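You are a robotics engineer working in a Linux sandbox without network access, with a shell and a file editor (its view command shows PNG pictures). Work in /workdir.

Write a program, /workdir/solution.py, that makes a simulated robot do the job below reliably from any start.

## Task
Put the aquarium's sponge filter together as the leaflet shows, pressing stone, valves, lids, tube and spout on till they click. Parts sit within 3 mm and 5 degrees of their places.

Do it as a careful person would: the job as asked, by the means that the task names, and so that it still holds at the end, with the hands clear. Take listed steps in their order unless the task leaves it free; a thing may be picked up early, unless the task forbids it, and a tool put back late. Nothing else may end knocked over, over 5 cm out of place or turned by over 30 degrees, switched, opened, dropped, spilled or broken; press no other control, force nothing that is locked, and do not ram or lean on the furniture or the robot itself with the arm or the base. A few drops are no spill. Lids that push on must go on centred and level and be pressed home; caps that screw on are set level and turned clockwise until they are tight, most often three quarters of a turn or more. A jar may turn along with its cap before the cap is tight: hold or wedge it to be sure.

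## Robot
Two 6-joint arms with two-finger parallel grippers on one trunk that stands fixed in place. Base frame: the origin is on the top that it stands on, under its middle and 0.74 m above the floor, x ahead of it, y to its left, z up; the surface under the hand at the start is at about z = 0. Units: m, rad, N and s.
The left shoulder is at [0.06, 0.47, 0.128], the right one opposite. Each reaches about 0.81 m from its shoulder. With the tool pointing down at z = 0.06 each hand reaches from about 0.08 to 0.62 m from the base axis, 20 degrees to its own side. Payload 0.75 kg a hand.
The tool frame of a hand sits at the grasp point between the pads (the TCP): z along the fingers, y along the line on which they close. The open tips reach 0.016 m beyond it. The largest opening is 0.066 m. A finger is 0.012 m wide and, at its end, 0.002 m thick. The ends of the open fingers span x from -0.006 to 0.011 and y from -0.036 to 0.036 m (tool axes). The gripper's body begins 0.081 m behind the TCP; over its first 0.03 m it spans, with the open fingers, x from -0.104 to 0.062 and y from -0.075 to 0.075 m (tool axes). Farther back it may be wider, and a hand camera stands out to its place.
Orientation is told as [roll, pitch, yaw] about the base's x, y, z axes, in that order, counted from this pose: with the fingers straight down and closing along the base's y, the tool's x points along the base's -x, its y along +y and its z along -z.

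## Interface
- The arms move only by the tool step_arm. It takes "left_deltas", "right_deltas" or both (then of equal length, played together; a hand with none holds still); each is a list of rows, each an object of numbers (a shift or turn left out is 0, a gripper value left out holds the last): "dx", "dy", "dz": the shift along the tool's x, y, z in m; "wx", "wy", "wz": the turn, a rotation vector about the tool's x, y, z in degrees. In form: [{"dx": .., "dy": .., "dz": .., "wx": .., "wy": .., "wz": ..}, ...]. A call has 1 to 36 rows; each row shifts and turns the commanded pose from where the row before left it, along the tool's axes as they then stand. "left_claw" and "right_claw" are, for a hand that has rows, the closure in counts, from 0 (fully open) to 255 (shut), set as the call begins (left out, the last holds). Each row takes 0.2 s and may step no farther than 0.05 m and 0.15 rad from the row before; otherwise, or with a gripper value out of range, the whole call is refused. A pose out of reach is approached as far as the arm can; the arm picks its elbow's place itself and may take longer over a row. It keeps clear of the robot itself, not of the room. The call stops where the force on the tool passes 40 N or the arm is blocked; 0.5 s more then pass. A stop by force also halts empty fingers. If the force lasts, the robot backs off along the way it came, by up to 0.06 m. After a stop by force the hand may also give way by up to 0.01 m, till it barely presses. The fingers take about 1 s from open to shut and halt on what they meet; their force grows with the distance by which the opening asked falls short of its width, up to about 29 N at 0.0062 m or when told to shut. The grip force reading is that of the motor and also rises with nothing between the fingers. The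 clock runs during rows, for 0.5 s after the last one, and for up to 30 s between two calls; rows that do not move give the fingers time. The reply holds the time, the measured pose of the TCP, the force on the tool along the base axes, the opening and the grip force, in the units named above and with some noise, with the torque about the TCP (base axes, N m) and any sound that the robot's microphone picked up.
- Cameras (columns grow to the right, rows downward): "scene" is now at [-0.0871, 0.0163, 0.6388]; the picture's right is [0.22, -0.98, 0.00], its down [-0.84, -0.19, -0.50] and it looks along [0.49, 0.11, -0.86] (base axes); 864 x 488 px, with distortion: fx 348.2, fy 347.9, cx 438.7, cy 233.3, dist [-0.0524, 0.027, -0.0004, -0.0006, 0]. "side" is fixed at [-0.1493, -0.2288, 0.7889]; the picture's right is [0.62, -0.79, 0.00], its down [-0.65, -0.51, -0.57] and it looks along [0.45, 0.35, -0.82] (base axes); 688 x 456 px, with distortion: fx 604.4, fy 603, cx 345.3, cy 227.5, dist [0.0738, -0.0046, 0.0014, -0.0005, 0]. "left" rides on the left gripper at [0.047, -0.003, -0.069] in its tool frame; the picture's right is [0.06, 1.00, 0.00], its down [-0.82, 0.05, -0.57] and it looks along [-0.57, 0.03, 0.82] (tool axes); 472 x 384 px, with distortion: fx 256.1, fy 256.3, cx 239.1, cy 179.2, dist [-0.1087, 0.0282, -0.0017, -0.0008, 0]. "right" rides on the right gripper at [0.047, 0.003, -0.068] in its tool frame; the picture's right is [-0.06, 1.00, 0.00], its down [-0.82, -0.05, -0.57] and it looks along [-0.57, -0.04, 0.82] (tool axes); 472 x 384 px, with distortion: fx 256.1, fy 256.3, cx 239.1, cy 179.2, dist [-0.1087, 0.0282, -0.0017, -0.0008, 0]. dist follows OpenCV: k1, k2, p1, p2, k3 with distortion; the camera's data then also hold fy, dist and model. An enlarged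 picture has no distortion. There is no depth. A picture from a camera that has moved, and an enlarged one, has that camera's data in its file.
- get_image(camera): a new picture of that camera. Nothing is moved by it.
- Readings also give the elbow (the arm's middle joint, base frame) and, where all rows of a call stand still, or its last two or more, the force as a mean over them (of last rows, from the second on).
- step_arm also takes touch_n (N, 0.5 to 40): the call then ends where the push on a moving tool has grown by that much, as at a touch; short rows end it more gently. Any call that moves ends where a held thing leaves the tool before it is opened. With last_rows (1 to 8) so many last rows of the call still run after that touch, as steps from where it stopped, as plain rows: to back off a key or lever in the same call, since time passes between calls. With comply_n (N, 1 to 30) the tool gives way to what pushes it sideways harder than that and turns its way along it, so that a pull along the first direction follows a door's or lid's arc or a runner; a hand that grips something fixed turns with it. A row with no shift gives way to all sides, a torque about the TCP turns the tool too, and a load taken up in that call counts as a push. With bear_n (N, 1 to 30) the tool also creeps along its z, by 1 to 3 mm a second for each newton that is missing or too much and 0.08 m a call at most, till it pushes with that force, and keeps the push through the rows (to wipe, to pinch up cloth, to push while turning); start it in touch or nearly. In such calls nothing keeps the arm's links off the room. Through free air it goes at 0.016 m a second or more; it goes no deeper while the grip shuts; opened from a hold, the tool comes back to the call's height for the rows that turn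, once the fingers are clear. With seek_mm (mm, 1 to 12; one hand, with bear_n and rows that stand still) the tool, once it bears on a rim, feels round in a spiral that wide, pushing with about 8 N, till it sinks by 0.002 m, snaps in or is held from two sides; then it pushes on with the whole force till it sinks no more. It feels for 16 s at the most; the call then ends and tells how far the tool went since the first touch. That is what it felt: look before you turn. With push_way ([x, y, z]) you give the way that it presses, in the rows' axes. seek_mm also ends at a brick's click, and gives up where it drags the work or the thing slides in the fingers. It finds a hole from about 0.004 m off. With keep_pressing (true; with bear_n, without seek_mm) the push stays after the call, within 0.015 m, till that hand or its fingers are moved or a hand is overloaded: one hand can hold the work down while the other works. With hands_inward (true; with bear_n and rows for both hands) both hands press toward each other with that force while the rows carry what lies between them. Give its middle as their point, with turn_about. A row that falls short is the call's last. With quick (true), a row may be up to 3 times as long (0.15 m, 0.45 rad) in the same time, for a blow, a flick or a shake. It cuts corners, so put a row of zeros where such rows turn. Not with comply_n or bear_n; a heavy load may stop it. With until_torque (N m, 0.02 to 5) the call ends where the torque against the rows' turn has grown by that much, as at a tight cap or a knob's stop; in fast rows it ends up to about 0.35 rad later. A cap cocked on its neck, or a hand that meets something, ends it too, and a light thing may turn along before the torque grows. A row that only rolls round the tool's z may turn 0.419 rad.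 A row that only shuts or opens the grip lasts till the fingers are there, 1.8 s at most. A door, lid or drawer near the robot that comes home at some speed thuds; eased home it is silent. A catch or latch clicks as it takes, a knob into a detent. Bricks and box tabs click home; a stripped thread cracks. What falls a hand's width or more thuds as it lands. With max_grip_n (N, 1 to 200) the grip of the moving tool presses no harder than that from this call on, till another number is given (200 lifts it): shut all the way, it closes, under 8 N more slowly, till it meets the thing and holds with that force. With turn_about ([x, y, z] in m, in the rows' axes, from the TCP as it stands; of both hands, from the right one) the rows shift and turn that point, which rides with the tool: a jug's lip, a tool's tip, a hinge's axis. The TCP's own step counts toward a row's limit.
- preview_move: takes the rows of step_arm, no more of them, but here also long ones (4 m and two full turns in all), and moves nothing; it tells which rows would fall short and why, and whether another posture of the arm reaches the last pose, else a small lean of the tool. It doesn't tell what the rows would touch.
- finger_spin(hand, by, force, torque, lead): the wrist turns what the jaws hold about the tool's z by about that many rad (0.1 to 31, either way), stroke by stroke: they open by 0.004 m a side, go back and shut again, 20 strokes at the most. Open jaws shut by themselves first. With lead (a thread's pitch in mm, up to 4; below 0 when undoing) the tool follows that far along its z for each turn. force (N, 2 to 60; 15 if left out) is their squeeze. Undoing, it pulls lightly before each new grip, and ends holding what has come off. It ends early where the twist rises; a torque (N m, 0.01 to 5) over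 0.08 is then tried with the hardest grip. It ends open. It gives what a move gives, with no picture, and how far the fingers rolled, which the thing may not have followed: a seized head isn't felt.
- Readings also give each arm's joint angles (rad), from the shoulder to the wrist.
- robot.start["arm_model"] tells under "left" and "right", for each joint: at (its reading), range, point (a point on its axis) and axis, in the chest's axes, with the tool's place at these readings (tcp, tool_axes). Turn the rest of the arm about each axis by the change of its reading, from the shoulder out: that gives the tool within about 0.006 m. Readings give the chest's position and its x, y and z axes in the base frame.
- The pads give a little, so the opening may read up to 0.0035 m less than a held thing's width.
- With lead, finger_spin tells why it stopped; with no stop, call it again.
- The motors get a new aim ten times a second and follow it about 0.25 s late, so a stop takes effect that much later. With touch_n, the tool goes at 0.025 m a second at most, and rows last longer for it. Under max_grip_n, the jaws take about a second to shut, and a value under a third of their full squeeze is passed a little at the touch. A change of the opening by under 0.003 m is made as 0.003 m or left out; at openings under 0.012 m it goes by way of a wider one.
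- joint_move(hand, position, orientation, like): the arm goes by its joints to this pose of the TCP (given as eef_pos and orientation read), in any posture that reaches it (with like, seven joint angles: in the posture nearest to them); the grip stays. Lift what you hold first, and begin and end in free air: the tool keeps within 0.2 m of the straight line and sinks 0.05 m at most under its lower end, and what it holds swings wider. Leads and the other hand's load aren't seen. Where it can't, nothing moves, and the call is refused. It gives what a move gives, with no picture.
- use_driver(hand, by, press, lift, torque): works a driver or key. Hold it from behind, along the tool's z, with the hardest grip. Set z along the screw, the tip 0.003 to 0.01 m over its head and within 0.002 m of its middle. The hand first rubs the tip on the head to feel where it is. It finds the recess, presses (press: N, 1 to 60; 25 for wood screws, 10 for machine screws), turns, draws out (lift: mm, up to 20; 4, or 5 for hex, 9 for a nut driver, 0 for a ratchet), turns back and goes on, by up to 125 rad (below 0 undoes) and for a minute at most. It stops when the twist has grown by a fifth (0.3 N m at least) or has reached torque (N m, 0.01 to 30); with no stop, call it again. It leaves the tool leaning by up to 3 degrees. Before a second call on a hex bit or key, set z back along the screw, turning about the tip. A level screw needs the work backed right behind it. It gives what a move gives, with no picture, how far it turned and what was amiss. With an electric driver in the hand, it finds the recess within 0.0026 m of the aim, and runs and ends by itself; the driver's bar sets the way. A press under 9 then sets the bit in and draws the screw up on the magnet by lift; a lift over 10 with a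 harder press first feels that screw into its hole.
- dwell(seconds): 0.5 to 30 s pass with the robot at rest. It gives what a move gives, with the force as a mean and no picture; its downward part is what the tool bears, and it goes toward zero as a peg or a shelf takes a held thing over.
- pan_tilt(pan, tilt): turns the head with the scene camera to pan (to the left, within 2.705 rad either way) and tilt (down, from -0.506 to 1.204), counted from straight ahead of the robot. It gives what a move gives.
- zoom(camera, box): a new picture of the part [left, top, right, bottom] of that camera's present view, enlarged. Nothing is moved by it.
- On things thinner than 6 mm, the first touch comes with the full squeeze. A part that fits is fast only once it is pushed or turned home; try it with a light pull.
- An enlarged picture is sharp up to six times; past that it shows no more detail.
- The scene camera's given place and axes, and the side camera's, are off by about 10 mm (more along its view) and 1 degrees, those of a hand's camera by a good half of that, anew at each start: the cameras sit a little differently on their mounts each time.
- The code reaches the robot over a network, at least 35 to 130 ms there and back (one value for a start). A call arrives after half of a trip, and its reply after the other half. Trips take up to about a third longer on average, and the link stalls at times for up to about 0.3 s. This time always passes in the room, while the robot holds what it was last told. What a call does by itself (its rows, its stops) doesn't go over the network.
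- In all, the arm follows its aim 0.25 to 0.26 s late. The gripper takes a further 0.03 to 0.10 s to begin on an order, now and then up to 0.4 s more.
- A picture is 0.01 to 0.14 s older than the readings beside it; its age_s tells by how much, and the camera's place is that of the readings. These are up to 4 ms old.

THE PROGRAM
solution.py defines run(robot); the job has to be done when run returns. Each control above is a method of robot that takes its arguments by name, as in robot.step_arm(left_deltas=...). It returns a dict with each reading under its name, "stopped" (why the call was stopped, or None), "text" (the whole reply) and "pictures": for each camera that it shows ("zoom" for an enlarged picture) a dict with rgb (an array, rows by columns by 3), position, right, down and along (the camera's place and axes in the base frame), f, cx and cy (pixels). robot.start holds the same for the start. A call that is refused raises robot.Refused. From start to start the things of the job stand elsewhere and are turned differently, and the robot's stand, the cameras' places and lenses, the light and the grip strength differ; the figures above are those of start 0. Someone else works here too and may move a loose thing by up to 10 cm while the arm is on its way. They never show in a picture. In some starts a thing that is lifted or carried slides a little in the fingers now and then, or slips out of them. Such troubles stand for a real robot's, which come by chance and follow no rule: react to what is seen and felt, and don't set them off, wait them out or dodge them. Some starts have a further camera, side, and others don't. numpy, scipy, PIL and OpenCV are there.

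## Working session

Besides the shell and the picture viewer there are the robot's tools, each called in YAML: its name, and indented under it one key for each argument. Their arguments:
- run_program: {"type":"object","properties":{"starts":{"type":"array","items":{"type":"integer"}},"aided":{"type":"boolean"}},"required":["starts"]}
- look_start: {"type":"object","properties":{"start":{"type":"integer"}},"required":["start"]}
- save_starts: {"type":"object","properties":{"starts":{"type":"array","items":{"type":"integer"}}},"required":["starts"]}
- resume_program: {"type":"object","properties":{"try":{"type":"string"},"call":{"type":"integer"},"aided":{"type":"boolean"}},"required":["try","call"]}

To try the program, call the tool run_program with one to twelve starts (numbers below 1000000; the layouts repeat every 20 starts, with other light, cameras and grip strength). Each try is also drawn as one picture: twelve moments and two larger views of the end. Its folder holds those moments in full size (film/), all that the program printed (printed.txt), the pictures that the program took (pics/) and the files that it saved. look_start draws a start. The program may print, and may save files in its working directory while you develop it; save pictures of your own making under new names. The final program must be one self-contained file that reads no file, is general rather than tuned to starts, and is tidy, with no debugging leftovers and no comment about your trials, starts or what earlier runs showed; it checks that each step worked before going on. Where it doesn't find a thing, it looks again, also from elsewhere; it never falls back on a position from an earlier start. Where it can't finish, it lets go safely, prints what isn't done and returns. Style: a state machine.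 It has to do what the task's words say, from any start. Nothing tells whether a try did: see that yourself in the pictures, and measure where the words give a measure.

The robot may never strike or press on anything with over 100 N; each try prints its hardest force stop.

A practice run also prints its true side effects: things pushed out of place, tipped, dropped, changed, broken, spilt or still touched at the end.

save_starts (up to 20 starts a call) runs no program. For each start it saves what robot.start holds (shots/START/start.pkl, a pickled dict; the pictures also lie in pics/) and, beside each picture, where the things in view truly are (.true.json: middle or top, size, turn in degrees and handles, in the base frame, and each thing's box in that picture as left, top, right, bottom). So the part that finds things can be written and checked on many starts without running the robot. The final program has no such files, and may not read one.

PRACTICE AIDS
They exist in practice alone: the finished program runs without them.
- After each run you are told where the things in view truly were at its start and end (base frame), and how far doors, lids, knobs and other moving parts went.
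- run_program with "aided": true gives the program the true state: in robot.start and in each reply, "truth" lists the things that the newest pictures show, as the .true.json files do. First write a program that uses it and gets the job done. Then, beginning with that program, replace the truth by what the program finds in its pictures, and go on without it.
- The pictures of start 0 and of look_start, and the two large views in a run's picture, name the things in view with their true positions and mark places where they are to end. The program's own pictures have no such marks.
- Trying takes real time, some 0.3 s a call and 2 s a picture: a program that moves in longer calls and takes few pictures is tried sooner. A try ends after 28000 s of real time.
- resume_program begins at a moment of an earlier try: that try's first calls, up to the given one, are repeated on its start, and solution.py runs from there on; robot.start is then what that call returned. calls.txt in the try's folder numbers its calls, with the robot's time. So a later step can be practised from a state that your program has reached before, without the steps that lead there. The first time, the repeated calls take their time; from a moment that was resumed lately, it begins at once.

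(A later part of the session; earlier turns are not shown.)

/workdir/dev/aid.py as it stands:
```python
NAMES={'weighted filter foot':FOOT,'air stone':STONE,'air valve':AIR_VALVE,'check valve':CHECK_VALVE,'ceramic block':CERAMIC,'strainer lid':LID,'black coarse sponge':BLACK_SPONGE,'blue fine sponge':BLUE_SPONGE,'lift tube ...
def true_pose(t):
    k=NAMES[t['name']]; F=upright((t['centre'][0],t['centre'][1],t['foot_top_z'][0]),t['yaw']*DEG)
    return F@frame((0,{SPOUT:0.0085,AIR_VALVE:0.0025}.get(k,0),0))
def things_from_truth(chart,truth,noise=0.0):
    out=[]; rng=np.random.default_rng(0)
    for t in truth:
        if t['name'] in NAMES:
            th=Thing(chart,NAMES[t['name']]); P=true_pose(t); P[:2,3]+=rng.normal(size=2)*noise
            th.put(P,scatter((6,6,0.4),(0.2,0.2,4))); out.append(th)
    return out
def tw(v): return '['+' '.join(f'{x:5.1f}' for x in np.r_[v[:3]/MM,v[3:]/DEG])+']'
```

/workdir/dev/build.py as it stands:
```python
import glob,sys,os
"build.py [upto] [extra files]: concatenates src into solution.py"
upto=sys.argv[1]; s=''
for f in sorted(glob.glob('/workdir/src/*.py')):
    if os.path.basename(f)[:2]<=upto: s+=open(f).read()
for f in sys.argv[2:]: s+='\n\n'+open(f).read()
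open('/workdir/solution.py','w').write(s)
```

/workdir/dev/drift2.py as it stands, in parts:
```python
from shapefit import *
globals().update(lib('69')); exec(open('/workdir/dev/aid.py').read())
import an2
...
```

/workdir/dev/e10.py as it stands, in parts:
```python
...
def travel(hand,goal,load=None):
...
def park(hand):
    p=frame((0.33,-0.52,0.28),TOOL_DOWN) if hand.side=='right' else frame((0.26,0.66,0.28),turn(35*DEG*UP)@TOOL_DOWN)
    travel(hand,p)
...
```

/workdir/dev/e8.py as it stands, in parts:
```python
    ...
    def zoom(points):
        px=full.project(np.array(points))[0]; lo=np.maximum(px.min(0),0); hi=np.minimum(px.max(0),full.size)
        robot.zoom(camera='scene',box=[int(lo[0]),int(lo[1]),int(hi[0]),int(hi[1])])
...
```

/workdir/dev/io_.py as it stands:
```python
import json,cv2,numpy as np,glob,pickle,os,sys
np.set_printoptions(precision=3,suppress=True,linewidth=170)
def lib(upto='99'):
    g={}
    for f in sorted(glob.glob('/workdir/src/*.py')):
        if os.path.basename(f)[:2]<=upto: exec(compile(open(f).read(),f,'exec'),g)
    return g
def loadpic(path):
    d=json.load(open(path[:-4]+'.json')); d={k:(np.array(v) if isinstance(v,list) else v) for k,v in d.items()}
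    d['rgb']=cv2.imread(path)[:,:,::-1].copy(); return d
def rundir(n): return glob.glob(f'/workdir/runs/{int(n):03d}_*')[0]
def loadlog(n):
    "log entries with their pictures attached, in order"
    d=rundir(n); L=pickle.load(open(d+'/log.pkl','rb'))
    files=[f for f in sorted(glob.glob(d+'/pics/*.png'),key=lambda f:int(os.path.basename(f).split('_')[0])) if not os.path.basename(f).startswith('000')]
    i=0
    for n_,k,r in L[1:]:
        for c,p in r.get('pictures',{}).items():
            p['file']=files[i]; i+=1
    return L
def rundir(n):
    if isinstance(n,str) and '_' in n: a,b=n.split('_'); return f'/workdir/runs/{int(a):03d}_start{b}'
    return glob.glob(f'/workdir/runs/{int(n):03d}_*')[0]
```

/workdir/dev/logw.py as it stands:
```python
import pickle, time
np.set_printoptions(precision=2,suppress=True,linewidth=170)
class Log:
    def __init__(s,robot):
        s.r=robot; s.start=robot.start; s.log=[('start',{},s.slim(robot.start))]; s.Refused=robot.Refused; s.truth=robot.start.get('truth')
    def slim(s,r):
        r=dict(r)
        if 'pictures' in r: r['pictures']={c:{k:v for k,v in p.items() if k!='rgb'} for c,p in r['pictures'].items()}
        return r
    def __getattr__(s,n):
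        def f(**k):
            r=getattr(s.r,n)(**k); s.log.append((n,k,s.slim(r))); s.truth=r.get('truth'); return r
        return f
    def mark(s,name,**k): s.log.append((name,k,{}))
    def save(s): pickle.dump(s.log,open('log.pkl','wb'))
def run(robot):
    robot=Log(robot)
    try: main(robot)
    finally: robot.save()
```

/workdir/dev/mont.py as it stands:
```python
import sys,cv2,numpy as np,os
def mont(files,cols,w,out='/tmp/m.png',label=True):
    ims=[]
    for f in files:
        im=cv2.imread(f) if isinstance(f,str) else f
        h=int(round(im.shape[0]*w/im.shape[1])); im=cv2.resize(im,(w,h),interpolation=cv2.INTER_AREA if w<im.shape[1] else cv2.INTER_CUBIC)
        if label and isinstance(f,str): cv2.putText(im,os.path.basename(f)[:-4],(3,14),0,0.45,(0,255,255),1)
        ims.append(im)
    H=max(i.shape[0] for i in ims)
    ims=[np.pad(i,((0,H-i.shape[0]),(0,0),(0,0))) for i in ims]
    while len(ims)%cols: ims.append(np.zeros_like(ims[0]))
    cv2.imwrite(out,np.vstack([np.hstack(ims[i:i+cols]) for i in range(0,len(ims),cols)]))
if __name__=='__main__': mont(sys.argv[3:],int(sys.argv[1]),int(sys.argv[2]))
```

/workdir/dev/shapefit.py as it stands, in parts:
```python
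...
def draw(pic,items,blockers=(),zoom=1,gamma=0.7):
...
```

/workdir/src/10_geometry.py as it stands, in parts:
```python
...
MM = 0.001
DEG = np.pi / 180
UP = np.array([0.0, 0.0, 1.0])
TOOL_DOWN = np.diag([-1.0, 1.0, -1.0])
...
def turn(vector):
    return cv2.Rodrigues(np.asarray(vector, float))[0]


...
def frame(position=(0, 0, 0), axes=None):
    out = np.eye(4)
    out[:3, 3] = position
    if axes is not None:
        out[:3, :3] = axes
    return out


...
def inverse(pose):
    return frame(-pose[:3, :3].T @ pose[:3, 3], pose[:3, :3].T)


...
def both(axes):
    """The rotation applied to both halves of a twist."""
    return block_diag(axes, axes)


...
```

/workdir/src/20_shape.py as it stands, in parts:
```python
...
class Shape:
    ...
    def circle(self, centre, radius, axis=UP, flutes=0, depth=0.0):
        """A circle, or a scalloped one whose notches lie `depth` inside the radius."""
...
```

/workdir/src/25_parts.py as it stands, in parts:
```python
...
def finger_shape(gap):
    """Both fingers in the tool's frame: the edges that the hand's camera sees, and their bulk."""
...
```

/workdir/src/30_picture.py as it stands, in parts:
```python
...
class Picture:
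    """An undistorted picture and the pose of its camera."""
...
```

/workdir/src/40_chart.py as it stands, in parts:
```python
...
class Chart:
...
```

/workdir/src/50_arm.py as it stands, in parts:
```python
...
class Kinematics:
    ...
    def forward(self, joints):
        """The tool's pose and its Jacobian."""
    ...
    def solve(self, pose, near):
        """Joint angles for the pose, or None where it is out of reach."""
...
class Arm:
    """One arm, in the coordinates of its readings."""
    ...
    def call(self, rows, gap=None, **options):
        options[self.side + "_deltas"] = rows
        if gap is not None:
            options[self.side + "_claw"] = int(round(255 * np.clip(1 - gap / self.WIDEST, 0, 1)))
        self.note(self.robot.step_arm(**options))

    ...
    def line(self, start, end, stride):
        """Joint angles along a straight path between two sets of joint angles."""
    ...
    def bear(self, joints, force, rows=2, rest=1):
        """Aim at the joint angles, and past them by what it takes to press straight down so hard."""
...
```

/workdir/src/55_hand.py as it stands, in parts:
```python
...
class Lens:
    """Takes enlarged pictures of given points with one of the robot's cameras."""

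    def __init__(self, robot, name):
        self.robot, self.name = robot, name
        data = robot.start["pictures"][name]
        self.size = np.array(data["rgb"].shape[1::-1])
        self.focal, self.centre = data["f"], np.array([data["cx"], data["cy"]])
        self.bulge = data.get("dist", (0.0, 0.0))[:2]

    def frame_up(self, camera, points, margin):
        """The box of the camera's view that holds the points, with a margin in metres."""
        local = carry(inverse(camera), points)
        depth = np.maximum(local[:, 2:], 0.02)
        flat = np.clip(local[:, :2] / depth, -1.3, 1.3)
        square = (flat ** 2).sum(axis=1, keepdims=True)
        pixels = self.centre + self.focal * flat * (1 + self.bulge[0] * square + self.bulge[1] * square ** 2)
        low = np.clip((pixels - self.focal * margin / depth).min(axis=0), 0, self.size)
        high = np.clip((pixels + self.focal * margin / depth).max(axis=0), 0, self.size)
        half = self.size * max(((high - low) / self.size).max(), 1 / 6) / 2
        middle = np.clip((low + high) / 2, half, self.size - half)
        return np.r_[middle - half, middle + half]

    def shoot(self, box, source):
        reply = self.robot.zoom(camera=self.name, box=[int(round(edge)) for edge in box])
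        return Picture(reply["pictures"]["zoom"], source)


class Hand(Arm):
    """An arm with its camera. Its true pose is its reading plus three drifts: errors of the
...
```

```bash
cd /workdir && cat dev/e7.py; grep -v "   obs" runs/010_start0/printed.txt | sed -e 's/ \+/ /g; s/gap 0\.0//; s/\[\] //; s/tilt /t/' | cut -c1-125 | sed -n '119,152p'; cat > dev/steps.py <<'E'
from io_ import *
globals().update(lib('69'))
np.set_printoptions(precision=1)
def series(run,side='left'):
    L=pickle.load(open(rundir(run)+'/log.pkl','rb')); st=L[0][2]; K=Kinematics(st,side)
    def rd(r):
        P=frame(r[side+'_eef_pos'],Rotation.from_euler('xyz',r[side+'_orientation']).as_matrix()@TOOL_DOWN)
        return P,K.solve(P,np.array(r[side+'_joint angles'])[K.JOINTS])
    C,q=rd(st); out=[]; qc=q
    for n,k,r in L[1:]:
        if n!='step_arm' or side+'_deltas' not in k: continue
        P,q1=rd(r)
        for row in k[side+'_deltas']: C=C@frame([row.get(a,0) for a in('dx','dy','dz')],turn(np.array([row.get(a,0) for a in('wx','wy','wz')])*DEG))
        qn=K.solve(C,q1); out.append((len(k[side+'_deltas']),(qn-qc)*1e3,(q1-q)*1e3,(qn-q1)*1e3,r)); q,qc=q1,qn
    return out
def f(v): return ' '.join('%5.1f'%x for x in np.clip(v,-99,99))
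if __name__=='__main__':
    a,b=int(sys.argv[2]),int(sys.argv[3])
    for o in series(sys.argv[1])[a:b]: print(o[0],f(o[1]),'|',f(o[2]),'|',f(o[3]))
E
cd dev; python3 steps.py 10_0 19 52
```

```text
def ori(yaw,pitch=0): return turn(yaw*DEG*UP)@turn([0,-pitch*DEG,0])@TOOL_DOWN
def jfor(a,T):
    k=a.kinematics; d=T[:3,3]-k.pivots[0]; h=np.arctan2(d[1],d[0]); sg=k.axes[0][2]
    q=np.array([h*sg,0,1.5,0,1.5,0]); P=k.forward(q)[0]
    q[5]=wrap(yaw_of(T@frame(axes=TOOL_DOWN))-yaw_of(P@frame(axes=TOOL_DOWN)))*np.sign(k.axes[5][2])
    q=k.solve(T,q)
    if q is None: return None
    q[5]=wrap(q[5]); return q if k.allows(q) else None
def main(robot):
    L=Arm(robot,'left'); L.friction*=0
    L.go(jfor(L,frame((0.25,0.12,0.17),ori(-60))))
    def step(tag,row,n=1):
        L.call([row]*n+[{}]*2); J=L.kinematics.forward(L.joints)[1]
        tau=J.T@np.r_[L.force,L.reply['left_wrist_torque']]
        out.append((tag,L.reading[:3,3]*1000,np.array(L.reply['left_joint angles'])[Kinematics.JOINTS]*1000,tau,L.force))
    out=[]
    for i in range(4): step('zero',{})
    for i in range(10): step('tiny',{'dz':1e-5*(-1)**i})
    for i in range(20): step('z-0.2',{'dz':-2e-4})
    for i in range(20): step('y0.2',{'dy':2e-4})
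    for i in range(15): step('wy1',{'wy':0.0573})
    for i in range(10): step('y0.2x5',{'dy':2e-4},5)
    pickle.dump(out,open('ramp.pkl','wb'))
 open at [0.24 0.19 1.41] t0.5 F [ 2.3 -7.7 0. ] 488 ([0.167, 0.109, 0.03], 0.012, 0, 6.0)
 left at [0.55 0.65 1.57] t0.6 F [-0.4 0.3 -5.7] 488 ([0.167, 0.109, 0.03], 0.012, 0, 6.0)
 foot ([0.22, 0.1, 0.019], -10.0)
===== strainer lid
 yaws -14.999999999999998 -75.0 -0.00417338006550676 -0.09891216764775924
 pick err [ -0.4 -0.6 -0.7 0.0 0.1 0.1] drift [-1.15 -1.34 0.67 5.61 0.71 -0.39] [ -3.4 -4.9 4.1 -1.4 0.3 0.2] [ -0.3 -0.3 -0
 144 28.9 []
 144 28.6 []
 144 []
 held [ 0.3 0.1 0.3 -0.2 0.1 -0.0]
 ready at [ 0.3 -0.51 23.66] t0.5 F [ 1.2 -6.7 -2.7] 144 ([0.167, 0.108, 0.099], 0.051, 1, -150.0)
 ready at [ 0.33 -0.11 23.24] t0.4 F [-2.3 3. 0.6] 144 ([0.168, 0.108, 0.099], 0.051, 0, -151.0)
 down at [ 2.06 -0.11 18.95] t0.4 F [ 0.6 -1.5 4. ] 144 ([0.17, 0.108, 0.094], 0.047, 1, -151.0)
 down at [ 2.26 -0.59 15.98] t0.4 F [ 0.8 -1.2 3.7] 144 ([0.169, 0.108, 0.091], 0.044, 1, -151.0)
 down at [ 2.48 -0.79 12.43] t0.4 F [ 1.1 -1.3 4.3] 144 ([0.17, 0.107, 0.088], 0.04, 1, -151.0)
 down at [ 3.09 -3.24 10.29] t1.2 F [ 1.1 -1.1 11.4] 144 ([0.17, 0.104, 0.086], 0.036, 5, -150.0)
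 down at [ 3.16 -3.25 10.01] t1.1 F [ 1. 2.1 11.8] 144 ([0.17, 0.104, 0.085], 0.036, 5, -150.0)
 down at [ 2.1 -2.64 5.32] t0.5 F [ 0.2 -0.8 7.5] 144 ([0.17, 0.104, 0.081], 0.03, 7, -149.0)
 down at [ 0.77 -2.07 4.94] t0.4 F [ 0.1 -1.6 7.6] 144 ([0.168, 0.105, 0.08], 0.03, 6, -150.0)
 down at [ 0.9 -2.05 4.15] t0.4 F [-0.9 0.3 9.5] 144 ([0.168, 0.105, 0.08], 0.029, 6, -150.0)
 down at [ 0.58 -1.62 3.65] t0.3 F [ 1.2 -2.6 10. ] 144 ([0.168, 0.106, 0.079], 0.029, 5, -150.0)
 down at [ 0.58 -1.62 3.65] t0.3 F [ 0.5 -1.7 9.7] 144 ([0.168, 0.106, 0.079], 0.029, 5, -150.0)
 press4 at [ 0.45 -1.43 3.45] t0.3 F [-0.5 -3.4 9.8] 144 ([0.168, 0.106, 0.079], 0.03, 4, -150.0)
 press8 at [ 0.21 -0.85 2.73] t0.4 F [ 1.6 -6.1 12.3] 144 ([0.168, 0.107, 0.079], 0.03, 3, -150.0)
 press12 at [-0.66 0.16 1.77] t0.2 F [-0.6 4.2 13.2] 144 ['heard: snap'] ([0.167, 0.109, 0.078], 0.03, 0, -150.0)
 unload at [-0.66 0.16 1.67] t0.2 F [ 0.6 -2.4 0.4] 144 ([0.167, 0.109, 0.078], 0.03, 0, -150.0)
 seen at [-0.66 0.7 3.14] t0.7 F [ 0.6 -2.4 0.4] 144 ([0.167, 0.109, 0.078], 0.03, 0, -150.0)
 open at [-1.05 0.47 3.19] t0.7 F [ 0.6 -3.6 -1.4] 255 ([0.167, 0.109, 0.078], 0.03, 0, -150.0)
 left at [-0.59 0.87 3.88] t0.2 F [ 0.3 1.7 -6.1] 255 ([0.167, 0.109, 0.078], 0.03, 0, -150.0)
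 foot ([0.22, 0.1, 0.019], -10.0)
===== black sponge
 yaws -29.999999999999996 -90.0 -0.013458584653875482 -0.037072425393024196
 pick err [ -0.5 -0.1 -0.1 0.3 0.1 -0.1] drift [-1.2 -1.37 0.7 5.66 0.83 -0.28] [ -2.8 -4.8 3.8 -1.4 0.3 0.0] [ 0.2 -0.1 -1.9
 47 4.1 []
3  -0.0   4.1  -8.4   3.7   0.0   0.0 |  -0.4   0.0  -0.6   2.6  -2.2  -1.2 |  -4.4   6.6  -6.0   9.7  -1.0  -7.2
3   0.0   6.7  -8.6   2.2   8.7   0.0 |  -0.3   2.7  -3.2   2.0   3.6  -1.6 |  -4.0  10.6 -11.4   9.9   4.1  -5.5
3   0.0   2.0  -2.1   0.0   0.0   7.5 |  -0.2   3.7  -3.5   0.6   5.0   1.0 |  -3.8   8.9 -10.1   9.3  -0.9   1.0
3   0.0   0.0  -0.0   0.0  -3.6   1.0 |  -0.4   1.4  -1.2   2.3  -0.8   0.7 |  -3.5   7.5  -8.9   7.0  -3.7   1.3
3   0.0  -0.0   0.0  -2.1  -1.6   0.0 |  -0.1   0.5  -1.2   0.0   0.6  -0.1 |  -3.4   7.0  -7.7   4.8  -6.0   1.4
3   4.1   7.5  17.2  -2.9 -10.2  -2.5 |  -0.1   3.9   3.0  -5.4 -13.4   1.9 |   0.8  10.7   6.5   7.4  -2.7  -2.9
3   0.0   3.3   3.3  -0.1  -6.6   0.2 |  -0.2   0.1  -0.2   0.0   0.0  -0.2 |   1.1  13.9  10.0   7.3  -9.4  -2.5
3  -0.0  -0.0  -0.0   0.0   0.0  -0.0 |   0.0   0.0   0.0   0.0   0.0   0.0 |   1.1  13.9  10.0   7.3  -9.4  -2.5
3  -1.2 -12.2 -14.2  -1.9   6.4   2.6 |   0.4  -0.2   0.5  -3.4  -0.8   0.0 |  -0.6   1.8  -4.8   8.7  -2.2   0.1
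3   4.0 -14.4  -9.2   4.8  15.8 -10.5 |   1.4  -3.8  -4.7   6.6  15.1  -3.3 |   2.0  -8.8  -9.2   6.9  -1.4  -7.0
3   0.0   0.0  -0.0   1.2   2.6  -3.3 |   2.0   0.0  -1.4  -1.3   4.1  -0.9 |   0.0  -8.8  -7.8   9.4  -2.9  -9.3
3   0.0  -0.0  -0.0  -7.8  -0.0  10.5 |  -0.6  -0.5  -4.3  -1.6   1.5  -0.1 |   0.6  -8.3  -3.5   3.2  -4.5   1.3
3   0.1  19.5  -0.2  -0.0   7.3   0.0 |  -0.1   6.1  -1.5  -4.9   7.0   1.2 |   0.8   5.1  -2.2   8.0  -4.3   0.1
3  -0.1 -22.2  16.0   3.6 -15.6  -0.1 |   0.2  -1.8   2.7   4.7 -14.4  -0.2 |   0.5 -15.3  11.1   6.9  -5.5   0.2
3  -0.0  -6.0   7.3  -4.3  -0.0  -0.0 |  -0.2  -7.4  11.4  -0.3  -4.0   0.4 |   0.7 -13.9   7.0   2.9  -1.5  -0.2
3  -0.0  -3.6   0.0  -1.1   0.0   0.0 |   0.3  -6.4   3.4  -2.6  -2.4  -0.2 |   0.4 -11.1   3.6   4.4   0.9   0.0
3   0.1  17.7  -9.1  -0.0  -0.1   3.0 |   0.4   0.8   0.4  -7.1   1.2   3.4 |  -0.0   5.8  -5.8  11.4  -0.4  -0.4
3   0.0   4.6  -3.9   7.0   0.0  -8.2 |  -0.1   3.1  -5.4  12.2   5.7  -2.2 |   0.1   7.3  -4.3   6.2  -6.0  -6.4
3   0.0   2.4  -0.0  -4.8  -3.7   0.0 |   0.7   1.4  -0.9  -6.0  -8.3   0.3 |  -0.6   8.4  -3.5   7.4  -1.4  -6.7
3   0.0   1.6  -0.0  -0.0   5.9   0.0 |  -0.3   4.3   0.8   0.7   7.2   0.6 |  -0.3   5.7  -4.3   6.7  -2.7  -7.3
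3  -0.1 -18.8   0.1   5.3  -0.0   0.0 |  -0.3  -0.9  -0.6   7.0   0.3  -1.4 |  -0.0 -12.2  -3.6   5.0  -3.1  -5.9
3  -0.0  -0.0  -2.3  -7.7  -0.0  10.4 |  -0.3  -0.4  -0.7  -2.0  -1.1   0.7 |   0.3 -11.7  -5.1  -0.8  -2.0   3.9
3  -0.0  -2.1   0.0  -4.2  -0.0   0.9 |   0.7  -4.1   0.5 -11.7  -0.6   3.8 |  -0.4  -9.7  -5.7   6.7  -1.4   1.0
3   0.1  16.8  -0.1   6.2   0.0  -6.7 |  -0.2   0.3  -1.7   2.3   1.6  -1.5 |  -0.1   6.8  -4.0  10.5  -2.9  -4.3
3   0.0   3.5  -0.0   4.4   0.0  -0.0 |   0.2   1.7   0.4  -0.3  -0.1   0.4 |  -0.3   8.6  -4.5  15.3  -2.8  -4.7
3   0.0   1.2  -0.0   4.3   0.0  -0.0 |  -0.3   5.5  -4.1  11.0  -0.1  -2.1 |   0.0   4.3  -0.3   8.6  -2.7  -2.6
3  -0.0  -0.0   0.0  -5.9   5.7   7.3 |   0.6   0.6  -0.9  -5.7   2.3   6.8 |  -0.5   3.7   0.6   8.4   0.7  -2.1
3  -0.0  -0.0   0.0  -1.2   3.3  -6.7 |  -0.5  -0.1  -0.0   2.2   0.2  -1.5 |  -0.1   3.8   0.6   5.0   3.7  -7.3
3  -0.0   0.0   0.0  -2.5   3.0  -3.6 |  -0.1   0.9  -1.0   0.8  13.5  -7.0 |  -0.0   2.9   1.6   1.7  -6.8  -4.0
3   0.0  -0.0  -0.0  -3.0  -9.4   7.7 |   0.2  -1.2   1.1  -5.2  -4.8  -1.1 |  -0.2   4.1   0.4   3.9 -11.4   4.8
3   0.0   0.0  -0.0   6.1  -4.3   3.7 |  -0.2   0.9  -1.0   2.4 -11.3   4.2 |   0.0   3.2   1.4   7.6  -4.4   4.3
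3   0.0   0.0  -0.0   0.0   6.5  -0.0 |   0.3   0.1  -0.6   1.8   5.9   0.9 |  -0.3   3.1   2.1   5.9  -3.9   3.4
3  -0.0  -0.0   0.0  -5.0   1.5   4.0 |  -0.7  -0.2   0.5  -5.7   1.8   6.5 |   0.4   3.3   1.6   6.5  -4.2   0.9
```

```bash
cd /workdir && python3 - <<'E'
import pickle,numpy as np
o=pickle.load(open('runs/007_start0/ramp.pkl','rb'))
p0,q0=o[0][1],o[0][2]
for t,p,q,tau,F in o[0:1]+o[3:4]+o[13:69:1]: print(t,' '.join('%5.1f'%x for x in p-p0),'|',' '.join('%3.0f'%x for x in q-q0),'|',' '.join('%5.1f'%x for x in F))
E
cat runs/010_start0/pics/010_zoom.json 2>/dev/null || cat $(ls runs/010_start0/pics/*.json | sed -n 12p)
```

```text
zero   0.0   0.0   0.0 |   0   0   0   0   0   0 |   6.2 -10.0   1.3
zero  -0.5   0.3  -0.1 |   2  -2   2   0   0   0 |   5.6  -8.6   2.0
tiny  -1.2   0.8   0.3 |   2  -5   4   0   0  -2 |   3.0  -4.9   1.2
z-0.2  -1.3   0.8   0.4 |   2  -5   4   0   0  -2 |   1.9  -3.4  -1.9
z-0.2  -1.3   0.8   0.6 |   2  -5   4   0   0  -2 |  -0.8   1.5  -1.7
z-0.2  -1.7   0.5   0.6 |   4  -5   4   2   0  -2 |   1.4  -2.1  -0.4
z-0.2  -1.8   0.4   0.6 |   4  -5   4   2   0  -2 |   1.4  -2.3   0.0
z-0.2  -1.8   0.4   0.7 |   4  -5   4   2   0  -2 |   0.1  -0.1  -1.1
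z-0.2  -2.0   0.6   0.9 |   4  -5   4   2   2  -2 |  -1.4   1.5  -3.6
z-0.2  -1.9   0.5   1.1 |   4  -5   4   2   2  -2 |  -0.7   1.1  -2.8
z-0.2  -2.1   0.4   1.3 |   4  -5   2   2   2  -2 |  -0.1   1.2  -1.7
z-0.2  -2.2   0.4   1.4 |   4  -5   2   2   2  -2 |   1.3  -1.6  -1.9
z-0.2  -2.2   0.3   1.5 |   4  -5   2   2   2  -2 |   1.7  -2.4  -1.4
z-0.2  -2.2   0.3   1.6 |   4  -7   2   2   2  -2 |   1.5  -2.2  -2.3
z-0.2  -2.4   0.4   1.8 |   5  -7   2   2   4  -2 |   2.2  -1.3  -2.7
z-0.2  -2.4   0.3   1.8 |   5  -7   2   2   4  -2 |   1.3  -1.2  -1.8
z-0.2  -2.6   0.5   1.9 |   5  -7   2   2   5  -4 |   3.1  -6.3  -0.2
z-0.2  -2.5   0.4   2.0 |   5  -7   2   2   5  -4 |   2.1  -4.7  -1.1
z-0.2  -2.5   0.4   2.2 |   5  -7   2   2   4  -4 |   2.2  -4.4  -1.1
z-0.2  -2.5   0.4   2.3 |   5  -7   2   2   4  -4 |   2.0  -3.2  -1.2
z-0.2  -2.4   0.3   2.6 |   5  -9   2   2   4  -5 |   0.2  -4.1  -1.4
z-0.2  -2.3   0.3   2.8 |   5  -9   2   2   5  -5 |   0.4   1.2  -3.2
z-0.2  -2.3   0.2   3.0 |   5  -9   0   2   5  -5 |  -1.1   1.0  -3.6
y0.2  -2.4   0.2   3.1 |   5  -9   0   2   5  -5 |   1.3  -1.3  -1.8
y0.2  -2.5   0.3   3.1 |   5  -9   0   2   5  -5 |   0.8  -2.2  -1.9
y0.2  -2.5   0.2   3.2 |   5  -9   0   2   5  -5 |   0.0  -1.5  -2.4
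y0.2  -2.5   0.2   3.4 |   5  -9   0   2   5  -5 |   0.2  -1.7  -1.6
y0.2  -2.5   0.2   3.5 |   5  -9   0   2   5  -5 |   1.4  -2.9  -1.8
y0.2  -2.3   0.2   3.7 |   5 -11   0   2   5  -5 |  -0.3  -1.4  -2.3
y0.2  -2.3   0.1   3.8 |   5 -11  -1   2   5  -7 |  -0.3  -2.4  -1.5
y0.2  -2.3   0.1   3.9 |   5 -11  -1   2   5  -7 |   1.0  -0.8  -1.3
y0.2  -2.3   0.2   4.1 |   5 -11  -1   2   7  -9 |  -2.2   1.0  -2.4
y0.2  -2.2   0.2   4.2 |   5 -11  -1   2   7  -9 |  -0.1  -0.5  -0.6
y0.2  -2.5   0.4   4.6 |   5 -11  -1   2   7  -9 |  -0.5  -0.4  -1.0
y0.2  -2.4   0.4   4.7 |   4 -11  -1   2   7  -9 |  -1.0  -0.9  -1.7
y0.2  -2.3   0.4   4.8 |   4 -11  -1   2   7  -9 |  -1.4  -0.9  -1.4
y0.2  -2.3   0.4   4.9 |   4 -11  -1   2   7  -9 |  -0.4  -0.7  -1.0
y0.2  -2.2   0.4   5.0 |   4 -11  -1   2   7  -9 |   0.0  -2.0  -0.6
y0.2  -2.1   0.3   5.0 |   4 -11  -1   2   5 -11 |  -0.7  -0.4   0.3
y0.2  -1.4   0.5   5.3 |   2 -11  -3   2   7 -12 |  -2.3   2.0  -3.1
y0.2  -1.3   0.4   5.4 |   2 -11  -3   2   7 -12 |  -1.4   1.1  -3.2
y0.2  -1.2   0.4   5.5 |   2 -11  -3   2   7 -12 |  -1.3   0.7  -2.4
y0.2  -1.2   0.5   5.7 |   2 -12  -3   2   7 -12 |  -1.8   2.0  -2.9
wy1  -0.3   0.8   5.5 |   0 -12  -3   2   7 -16 |  -0.5  -1.4  -2.4
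wy1  -0.2   0.8   5.6 |   0 -12  -3   2   7 -16 |  -0.9  -0.4  -0.8
wy1  -0.2   0.8   5.7 |  -2 -12  -3   2   7 -16 |  -0.5  -1.0  -1.7
wy1  -1.1   2.0   5.8 |  -2 -12  -5   3  14 -16 |   0.6  -1.0  -0.3
wy1  -1.0   1.9   5.9 |  -2 -12  -5   3  14 -16 |   0.4  -1.7  -0.1
wy1  -1.0   1.9   5.9 |  -2 -12  -5   3  14 -16 |  -0.7  -1.5   0.1
wy1  -0.9   1.9   6.0 |  -2 -12  -5   3  14 -16 |   0.5  -0.7  -0.7
wy1  -1.1   3.2   6.1 |  -2 -12  -5   0  19 -16 |  -2.5   5.1  -3.4
wy1  -1.1   3.1   6.3 |  -2 -12  -5   0  21 -16 |  -1.2   5.0  -2.4
wy1  -1.0   3.0   6.4 |  -2 -12  -7   0  21 -16 |  -2.4   4.7  -3.0
wy1  -1.0   2.9   6.5 |  -2 -12  -7   0  21 -16 |  -2.6   4.9  -2.6
wy1  -0.9   2.8   6.6 |  -2 -12  -7   0  21 -16 |  -0.8   4.4  -2.8
wy1  -0.9   2.6   6.7 |  -2 -12  -7   0  21 -16 |  -1.1   3.9  -0.8
wy1  -1.4   3.3   6.7 |  -2 -11 -10   3  28 -16 |  -5.3   8.0  -4.0
wy1  -1.1   2.9   7.1 |  -2  -9 -12   3  28 -16 |  -4.5   8.6  -4.5
{"position": [0.2105, 0.4389, 0.1447], "right": [0.7016, 0.7058, 0.0985], "down": [0.5556, -0.6283, 0.5445], "along": [0.4463, -0.3273, -0.8329], "f": 671.2, "cx": 231.8, "cy": 353.8, "age_s": 0.125}
```

```bash
cd /workdir/dev && cat > stiff2.py <<'E'
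from steps import *
np.set_printoptions(precision=2)
S=series('10_0'); L=pickle.load(open(rundir('10_0')+'/log.pkl','rb')); K=Kinematics(L[0][2],'left')
KP=Arm.STIFFNESS
rows=[]
for o in S:
    r=o[4]; q=np.array(r['left_joint angles'])[K.JOINTS]; rows.append((q,o[3],np.r_[r['left_ft_force'],r['left_wrist_torque']],r))
# near foot, low, free of contact
X=[];Y=[];Z=[]
for a,b in zip(rows,rows[1:]):
    if np.abs(a[0]-b[0]).max()<0.04 and max(a[2][2],b[2][2])<5.5:
        q=b[0]; P,J=K.forward(q); W=both(turn(K.axes[0]*q[0]))
        d=b[2]-a[2]; X.append(-(b[1]-a[1])*1e-3*KP); Y.append(np.r_[J[:3,:3].T@d[:3],J[3:,3:].T@d[3:]]); Z.append(J.T@d)
X,Y,Z=map(np.array,(X,Y,Z)); print(len(X),X.std(0))
for nm,V in(('split',Y),('full',Z)):
    M=np.linalg.lstsq(X,V,rcond=None)[0].T; print(nm); print(M); print('res',(V-X@M.T).std(0),'/K mrad',(V-X@M.T).std(0)/KP*1e3)
E
python3 stiff2.py
```

```text
259 [0.08 1.84 0.77 0.03 0.14 0.05]
split
[[ 1.3   0.06 -0.11  2.13 -0.52  1.84]
 [ 0.01  0.25  0.7   1.88  2.35  2.01]
 [-1.2  -0.32  1.44  3.37  7.48  4.62]
 [-0.    0.   -0.01  0.6   0.    0.09]
 [-0.    0.   -0.05 -0.04 -0.15 -0.11]
 [-0.02  0.01 -0.    0.97  0.01  1.43]]
res [0.32 0.51 1.14 0.08 0.15 0.08] /K mrad [7.5  1.92 5.04 7.69 3.96 7.54]
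full
[[ 1.31  0.05 -0.1   1.16 -0.52  0.44]
 [ 0.01  0.25  0.65  1.74  2.2   1.71]
 [-1.19 -0.32  1.38  3.23  7.33  4.32]
 [ 0.53  0.01  0.04  1.76  0.22  1.18]
 [-0.97 -0.33  0.6   1.48  3.87  2.22]
 [-0.02  0.01 -0.    0.97  0.01  1.43]]
res [0.31 0.43 1.05 0.17 0.54 0.08] /K mrad [ 7.22  1.61  4.63 16.16 14.62  7.54]
```

```bash
cd /workdir && python3 - <<'E'
s=open('dev/e10.py').read()
s=s[:s.index("def main(robot)")]
open('dev/common.py','w').write(s)
E
cat > dev/e11.py <<'E'
def main(robot):
    global ROBOT,CH
    ROBOT=robot; CH=Chart(); L=Hand(robot,'left',CH); R=Hand(robot,'right',CH); things_from_truth(CH,robot.start['truth']); park(R)
    travel(L,frame((0.25,0.12,0.14),turn(-1.0*UP)@TOOL_DOWN))
    L.bear(L.joints,0); L.call([{}]*15)
    aim=L.joints.copy(); q0=aim.copy(); out=[]
    def step(j,d,tag):
        nonlocal aim
        new=aim.copy(); new[j]+=d*1e-3; L.call(L.rows(aim,new)+[{}]*2); aim=new
        out.append((tag,j,(aim-q0)*1e3,L.reading.copy(),np.array(L.reply['left_joint angles'])[Kinematics.JOINTS],np.r_[L.force,L.reply['left_wrist_torque']]))
    for j in range(5):
        for d in [1.5]*12+[-1.5]*24+[1.5]*12: step(j,d,'stair')
        for d in (15,-15,-15,15,10,-10,-10,10,25,-25): step(j,d,'step'); step(j,0,'wait')
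    pickle.dump((q0,out),open('ident.pkl','wb'))
E
python3 dev/build.py 69 dev/logw.py dev/aid.py dev/common.py dev/e11.py && python3 -c "import solution"
```

```text
(no output)
```

run_program:
  starts: [0,3]
  aided: true

```text
start 0: the program ran to its end; ended at 404 s after 344 calls; force stops 0; side effects: none; picture: runs/011_start0/film.png
truly, at the start (base frame, m): weighted filter foot middle [0.22, 0.1, 0.019], turned -10.0 degrees; ceramic block middle [0.374, 0.174, 0.018], turned 22.0 degrees; black coarse sponge middle [0.362, 0.347, 0.037], turned -90.0 degrees; ceramic block middle [0.306, -0.028, 0.022], turned -86.0 degrees; blue fine sponge middle [0.366, -0.075, 0.037], turned -86.0 degrees; strainer lid middle [0.312, 0.413, 0.052], turned -90.0 degrees; strainer lid middle [0.32, -0.144, 0.052], turned -86.0 degrees; air stone middle [0.24, 0.417, 0.019], turned -90.0 degrees; lift tube middle [0.242, -0.05, 0.074], turned -86.0 degrees; outlet spout middle [0.239, -0.131, 0.028], turned -86.0 degrees; air valve middle [0.237, 0.355, 0.021], turned -90.0 degrees; check valve middle [0.24, 0.293, 0.023], turned -90.0 degrees; rinsing tray middle [0.305, -0.086, 0.011], turned -86.0 degrees; filter leaflet middle [0.635, 0.16, 0.133], turned -93.0 degrees; small parts tray middle [0.3, 0.355, 0.006], turned -90.0 degrees
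truly, at the end (base frame, m): weighted filter foot middle [0.22, 0.1, 0.019], turned -10.0 degrees; ceramic block middle [0.374, 0.174, 0.018], turned 22.0 degrees; black coarse sponge middle [0.362, 0.347, 0.037], turned -90.0 degrees; ceramic block middle [0.306, -0.028, 0.022], turned -86.0 degrees; blue fine sponge middle [0.366, -0.075, 0.037], turned -86.0 degrees; strainer lid middle [0.312, 0.413, 0.052], turned -90.0 degrees; strainer lid middle [0.32, -0.144, 0.052], turned -86.0 degrees; air stone middle [0.24, 0.417, 0.019], turned -90.0 degrees; lift tube middle [0.242, -0.05, 0.074], turned -86.0 degrees; outlet spout middle [0.239, -0.131, 0.028], turned -86.0 degrees; air valve middle [0.237, 0.355, 0.021], turned -90.0 degrees; check valve middle [0.24, 0.293, 0.023], turned -90.0 degrees; rinsing tray middle [0.305, -0.086, 0.011], turned -86.0 degrees; small parts tray middle [0.3, 0.355, 0.006], turned -90.0 degrees; filter leaflet middle [0.635, 0.16, 0.133], turned -93.0 degrees

start 3: the program ran to its end; ended at 418 s after 344 calls; force stops 0; side effects: none; picture: runs/011_start3/film.png
truly, at the start (base frame, m): weighted filter foot middle [0.264, 0.083, 0.019], turned -41.0 degrees; ceramic block middle [0.284, 0.243, 0.022], turned -94.0 degrees; black coarse sponge middle [0.344, 0.289, 0.037], turned -94.0 degrees; ceramic block middle [0.305, -0.087, 0.022], turned -90.0 degrees; blue fine sponge middle [0.362, -0.137, 0.037], turned -90.0 degrees; strainer lid middle [0.298, 0.358, 0.052], turned -94.0 degrees; strainer lid middle [0.312, -0.203, 0.052], turned -90.0 degrees; air stone middle [0.227, 0.367, 0.019], turned -94.0 degrees; lift tube middle [0.24, -0.105, 0.074], turned -90.0 degrees; outlet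 spout middle [0.231, -0.185, 0.028], turned -90.0 degrees; air valve middle [0.22, 0.305, 0.021], turned -94.0 degrees; check valve middle [0.219, 0.243, 0.023], turned -94.0 degrees; rinsing tray middle [0.3, -0.145, 0.011], turned -90.0 degrees; filter leaflet middle [0.585, 0.052, 0.133], turned -104.0 degrees; small parts tray middle [0.283, 0.301, 0.006], turned -94.0 degrees
truly, at the end (base frame, m): weighted filter foot middle [0.264, 0.083, 0.019], turned -41.0 degrees; ceramic block middle [0.284, 0.243, 0.022], turned -94.0 degrees; black coarse sponge middle [0.344, 0.289, 0.037], turned -94.0 degrees; ceramic block middle [0.305, -0.087, 0.022], turned -90.0 degrees; blue fine sponge middle [0.362, -0.137, 0.037], turned -90.0 degrees; strainer lid middle [0.298, 0.358, 0.052], turned -94.0 degrees; strainer lid middle [0.312, -0.203, 0.052], turned -90.0 degrees; air stone middle [0.227, 0.367, 0.019], turned -94.0 degrees; lift tube middle [0.24, -0.105, 0.074], turned -90.0 degrees; outlet spout middle [0.231, -0.185, 0.028], turned -90.0 degrees; air valve middle [0.22, 0.305, 0.021], turned -94.0 degrees; check valve middle [0.219, 0.243, 0.023], turned -94.0 degrees; small parts tray middle [0.283, 0.301, 0.006], turned -94.0 degrees; rinsing tray middle [0.3, -0.145, 0.011], turned -90.0 degrees; filter leaflet middle [0.585, 0.052, 0.133], turned -104.0 degrees
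```

```bash
cd /workdir/dev && python3 -c "import matplotlib; print(matplotlib.__version__)"; cat > plot.py <<'E'
import cv2,numpy as np
COL=[(200,0,0),(0,0,220),(0,150,0),(0,140,255),(180,0,180),(150,150,0),(0,0,0)]
def panel(series,w=640,h=190,title='',ylim=None):
    im=np.full((h,w,3),255,np.uint8); allv=np.concatenate([np.asarray(s,float) for s in series]); lo,hi=ylim or (allv.min(),allv.max()); hi+=1e-9
    Y=lambda v:int(np.clip(h-6-(v-lo)/(hi-lo)*(h-12),0,h-1))
    st=10**np.floor(np.log10((hi-lo)/2)); st*=1 if (hi-lo)/st<8 else 2 if (hi-lo)/st<14 else 5
    for v in np.arange(np.ceil(lo/st)*st,hi,st): cv2.line(im,(0,Y(v)),(w,Y(v)),(220,220,220)); cv2.putText(im,'%g'%round(v,6),(0,Y(v)),0,0.35,(0,0,0))
    for s,c in zip(series,COL):
        p=[(int(25+i*(w-30)/max(len(s)-1,1)),Y(v)) for i,v in enumerate(s)]
        cv2.polylines(im,[np.array(p)],False,c,1,cv2.LINE_AA)
        for x in p: cv2.circle(im,x,1,c,-1)
    cv2.putText(im,title,(w//2,12),0,0.45,(0,0,0)); return im
E
cat > ident.py <<'E'
from io_ import *
from plot import *
globals().update(lib('69'))
cols=[]
for run in('11_0','11_3'):
    q0,out=pickle.load(open(rundir(run)+'/ident.pkl','rb')); K=Kinematics(pickle.load(open(rundir(run)+'/log.pkl','rb'))[0][2],'left')
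    P0,J=K.forward(q0); ims=[]
    for j in range(5):
        o=[x for x in out if x[1]==j]; a=[x[2][j] for x in o]; q=np.array([(x[4]-q0)*1e3 for x in o])
        pos=np.array([(x[3][:3,3]-P0[:3,3])@J[:3,j]/(J[:3,j]@J[:3,j])*1e3 for x in o]); pos-=(pos-q[:,j]).mean()
        w=np.array([x[5] for x in o]); tau=w@J[:,j] if j<3 else w[:,3:]@J[3:,j]
        others=np.delete(q,[j,5],1); others-=others[0]
        ims.append(panel([a,q[:,j],pos,-tau/Arm.STIFFNESS[j]*1e3,np.abs(others).max(1)],title=f'{run} joint {j}',ylim=(-22,28),w=700))
    cols.append(np.vstack(ims))
cv2.imwrite('/tmp/m.png',np.hstack(cols))
E
python3 ident.py
```

```text
Traceback (most recent call last):
  File "<string>", line 1, in <module>
    import matplotlib; print(matplotlib.__version__)
    ^^^^^^^^^^^^^^^^^
ModuleNotFoundError: No module named 'matplotlib'
```

View /tmp/m.png

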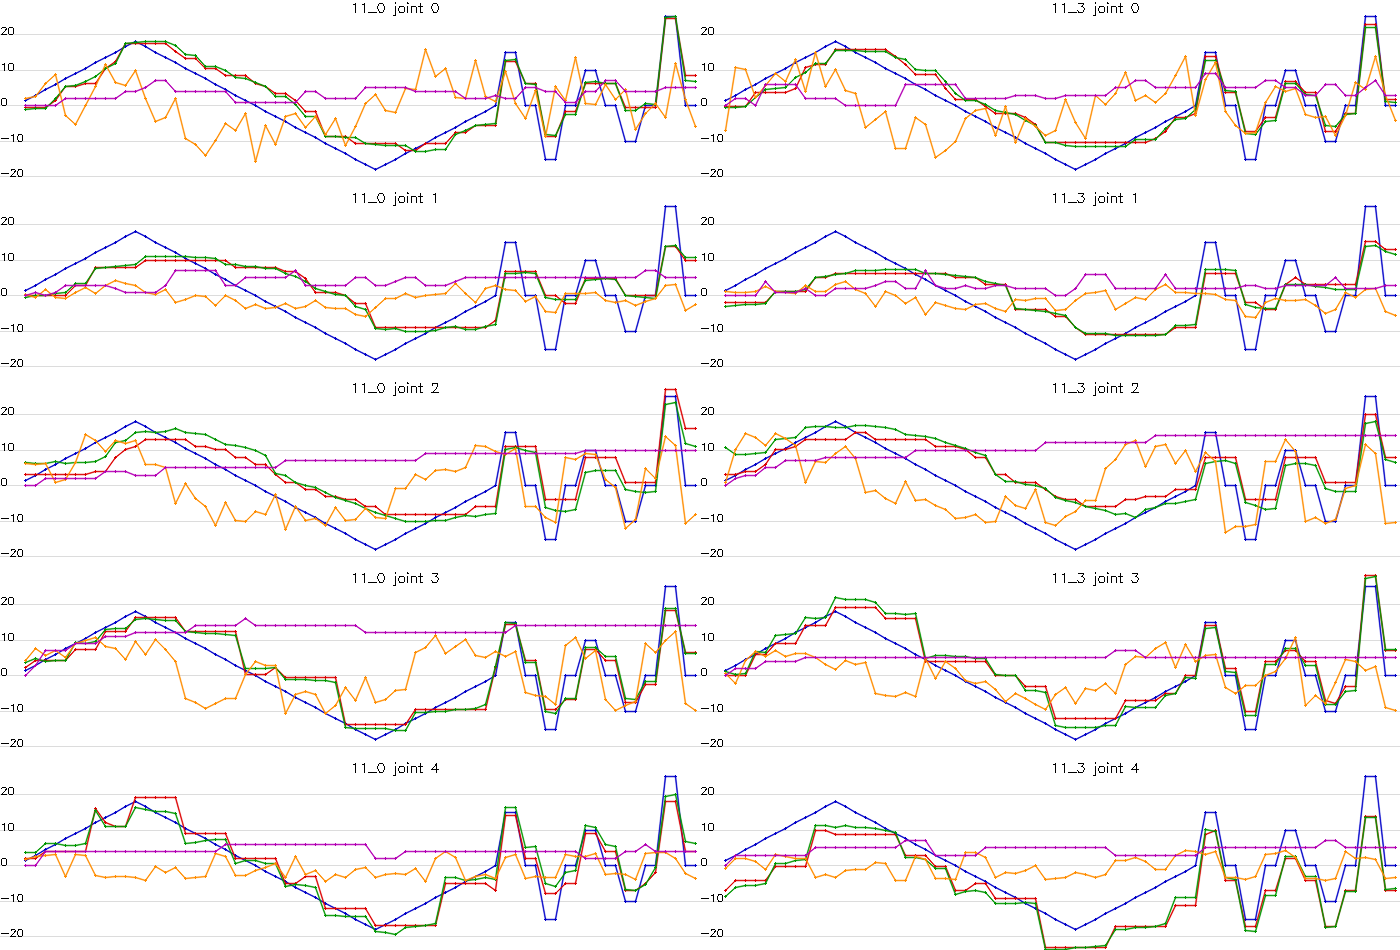

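```bash
cd /workdir/dev && cat > ident2.py <<'E'
from io_ import *
from plot import *
globals().update(lib('69'))
cols=[]
for run in('11_0','11_3'):
    q0,out=pickle.load(open(rundir(run)+'/ident.pkl','rb')); K=Kinematics(pickle.load(open(rundir(run)+'/log.pkl','rb'))[0][2],'left')
    P0,J=K.forward(q0); ims=[]; W=turn(K.axes[0]*q0[0])
    for j in (1,2):
        o=[x for x in out if x[1]==j]; q=np.array([(x[4]-q0)*1e3 for x in o]); q-=q[0]
        p=np.array([(x[3][:3,3]-o[0][3][:3,3])@W*1e3 for x in o])
        ims.append(panel([q[:,k]+0.15*k for k in range(6)],title=f'{run} joint {j}: q0 blue q1 red q2 green q3 orange q4 purple',w=700,h=220))
        ims.append(panel(list(p.T),title='radial blue, tangential red, z green',w=700,h=220))
    cols.append(np.vstack(ims))
cv2.imwrite('/tmp/m.png',np.hstack(cols))
E
python3 ident2.py
```

```text
(no output)
```

View /tmp/m.png

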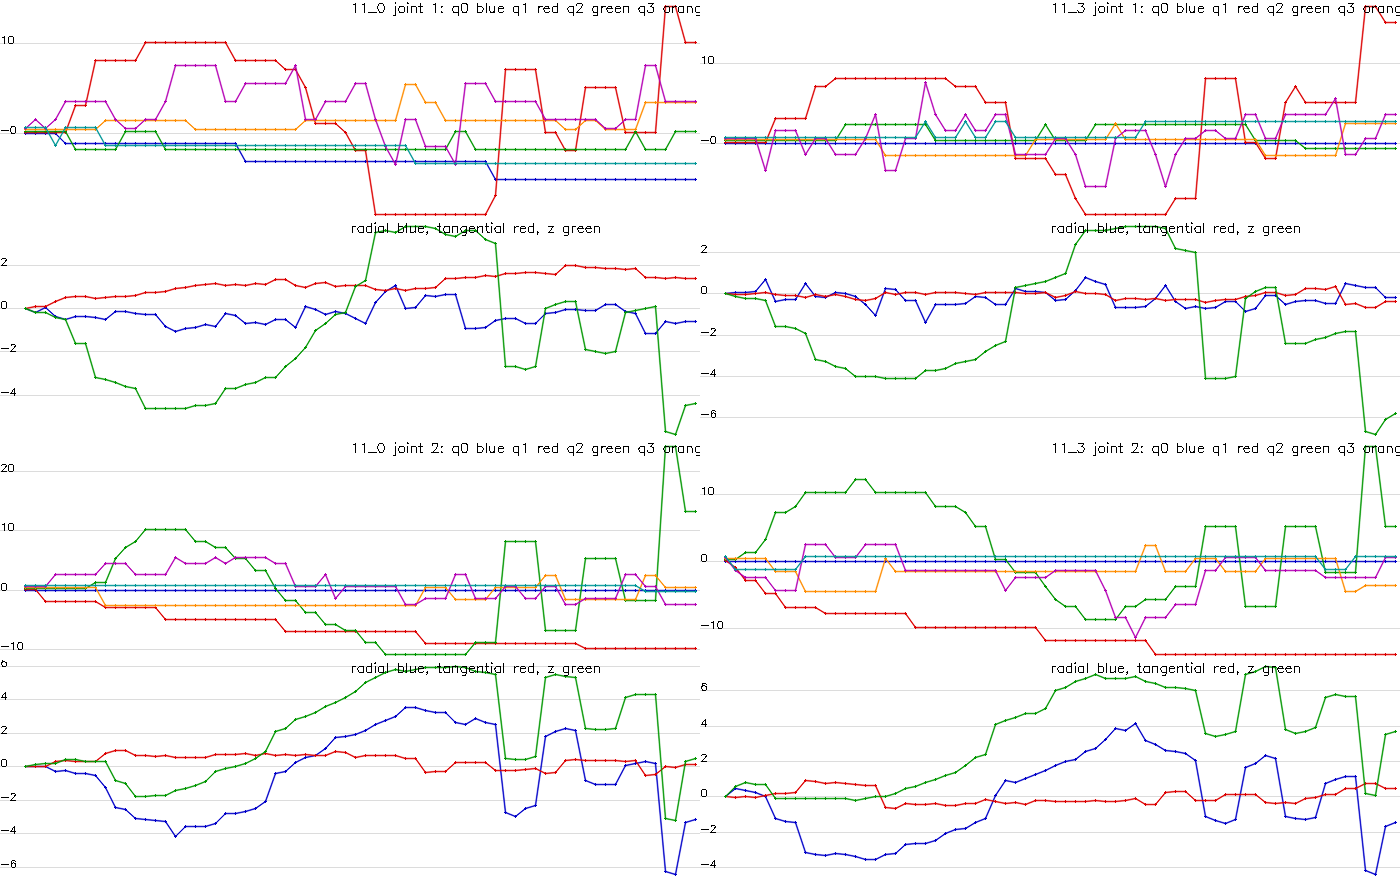

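```bash
cd /workdir/dev && cat > obsview.py <<'E'
from shapefit import *
globals().update(lib('69')); exec(open('/workdir/dev/aid.py').read())
from mont import mont
KINDS={k.name:k for k in NAMES.values()}
def observations(run):
    L=loadlog(run); out=[]
    for n,k,r in L:
        if n=='zoom': z=r['pictures']['zoom']; truth=r.get('truth')
        if n=='obs': out.append(dict(k,file=z['file'],truth=truth))
    return out
def pic_of(o):
    p=Picture(loadpic(o['file'])); p.pose=o['camera']; return p
def fingers_of(o): return [(finger_shape(o['gap']),o['camera']@inverse(o['mount']),0.8*MM)] if o.get('mount') is not None else []
if __name__=='__main__':
    O=observations(sys.argv[1])
    if len(sys.argv)==2: print(' '.join(f"{i}:{o['kind'][:3]}{o['kind'].split()[-1][:1]}" for i,o in enumerate(O)))
    else:
        ims=[]
        for i in map(int,sys.argv[4:]):
            o=O[i]; p=pic_of(o); im=draw(p,[(KINDS[o['kind']].shape,o['pose'])],fingers_of(o)); cv2.putText(im,str(i),(5,25),0,0.8,(0,255,255),2); ims.append(im)
        mont(ims,int(sys.argv[2]),int(sys.argv[3]))
E
python3 obsview.py 10_0; python3 obsview.py 10_0 2 760 7 35 37 39; python3 -c "
import cv2,glob
print([cv2.imread(f).shape for f in sorted(glob.glob('/workdir/runs/010_start0/pics/*zoom.png'))[:5]])"
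```

```text
0:foof 1:airs 2:airs 3:airs 4:airs 5:foof 6:foof 7:airs 8:foof 9:airs 10:foof 11:foof 12:foof 13:airs 14:foof 15:foof 16:foof 17:airs 18:foof 19:foof 20:foof 21:foof 22:airs 23:foof 24:airs 25:airv 26:airv 27:airv 28:airv 29:foof 30:foof 31:airv 32:foof 33:foof 34:foof 35:foof 36:airv 37:foof 38:airv 39:chev 40:chev 41:chev 42:chev 43:foof 44:foof 45:chev 46:foof 47:foof 48:foof 49:chev 50:foof 51:foof 52:foof 53:chev 54:foof 55:chev 56:cerb 57:cerb 58:cerb 59:cerb 60:foof 61:foof 62:cerb 63:foof 64:foof 65:cerb 66:foof 67:cerb 68:strl 69:strl 70:strl 71:strl 72:foof 73:foof 74:strl 75:foof 76:foof 77:foof 78:strl 79:foof 80:strl 81:blas 82:blas 83:blas 84:blas 85:foof 86:foof 87:blas 88:foof 89:foof 90:foof 91:foof 92:blas 93:foof 94:blas
[(383, 472, 3), (383, 472, 3), (383, 472, 3), (383, 472, 3), (383, 472, 3)]
```

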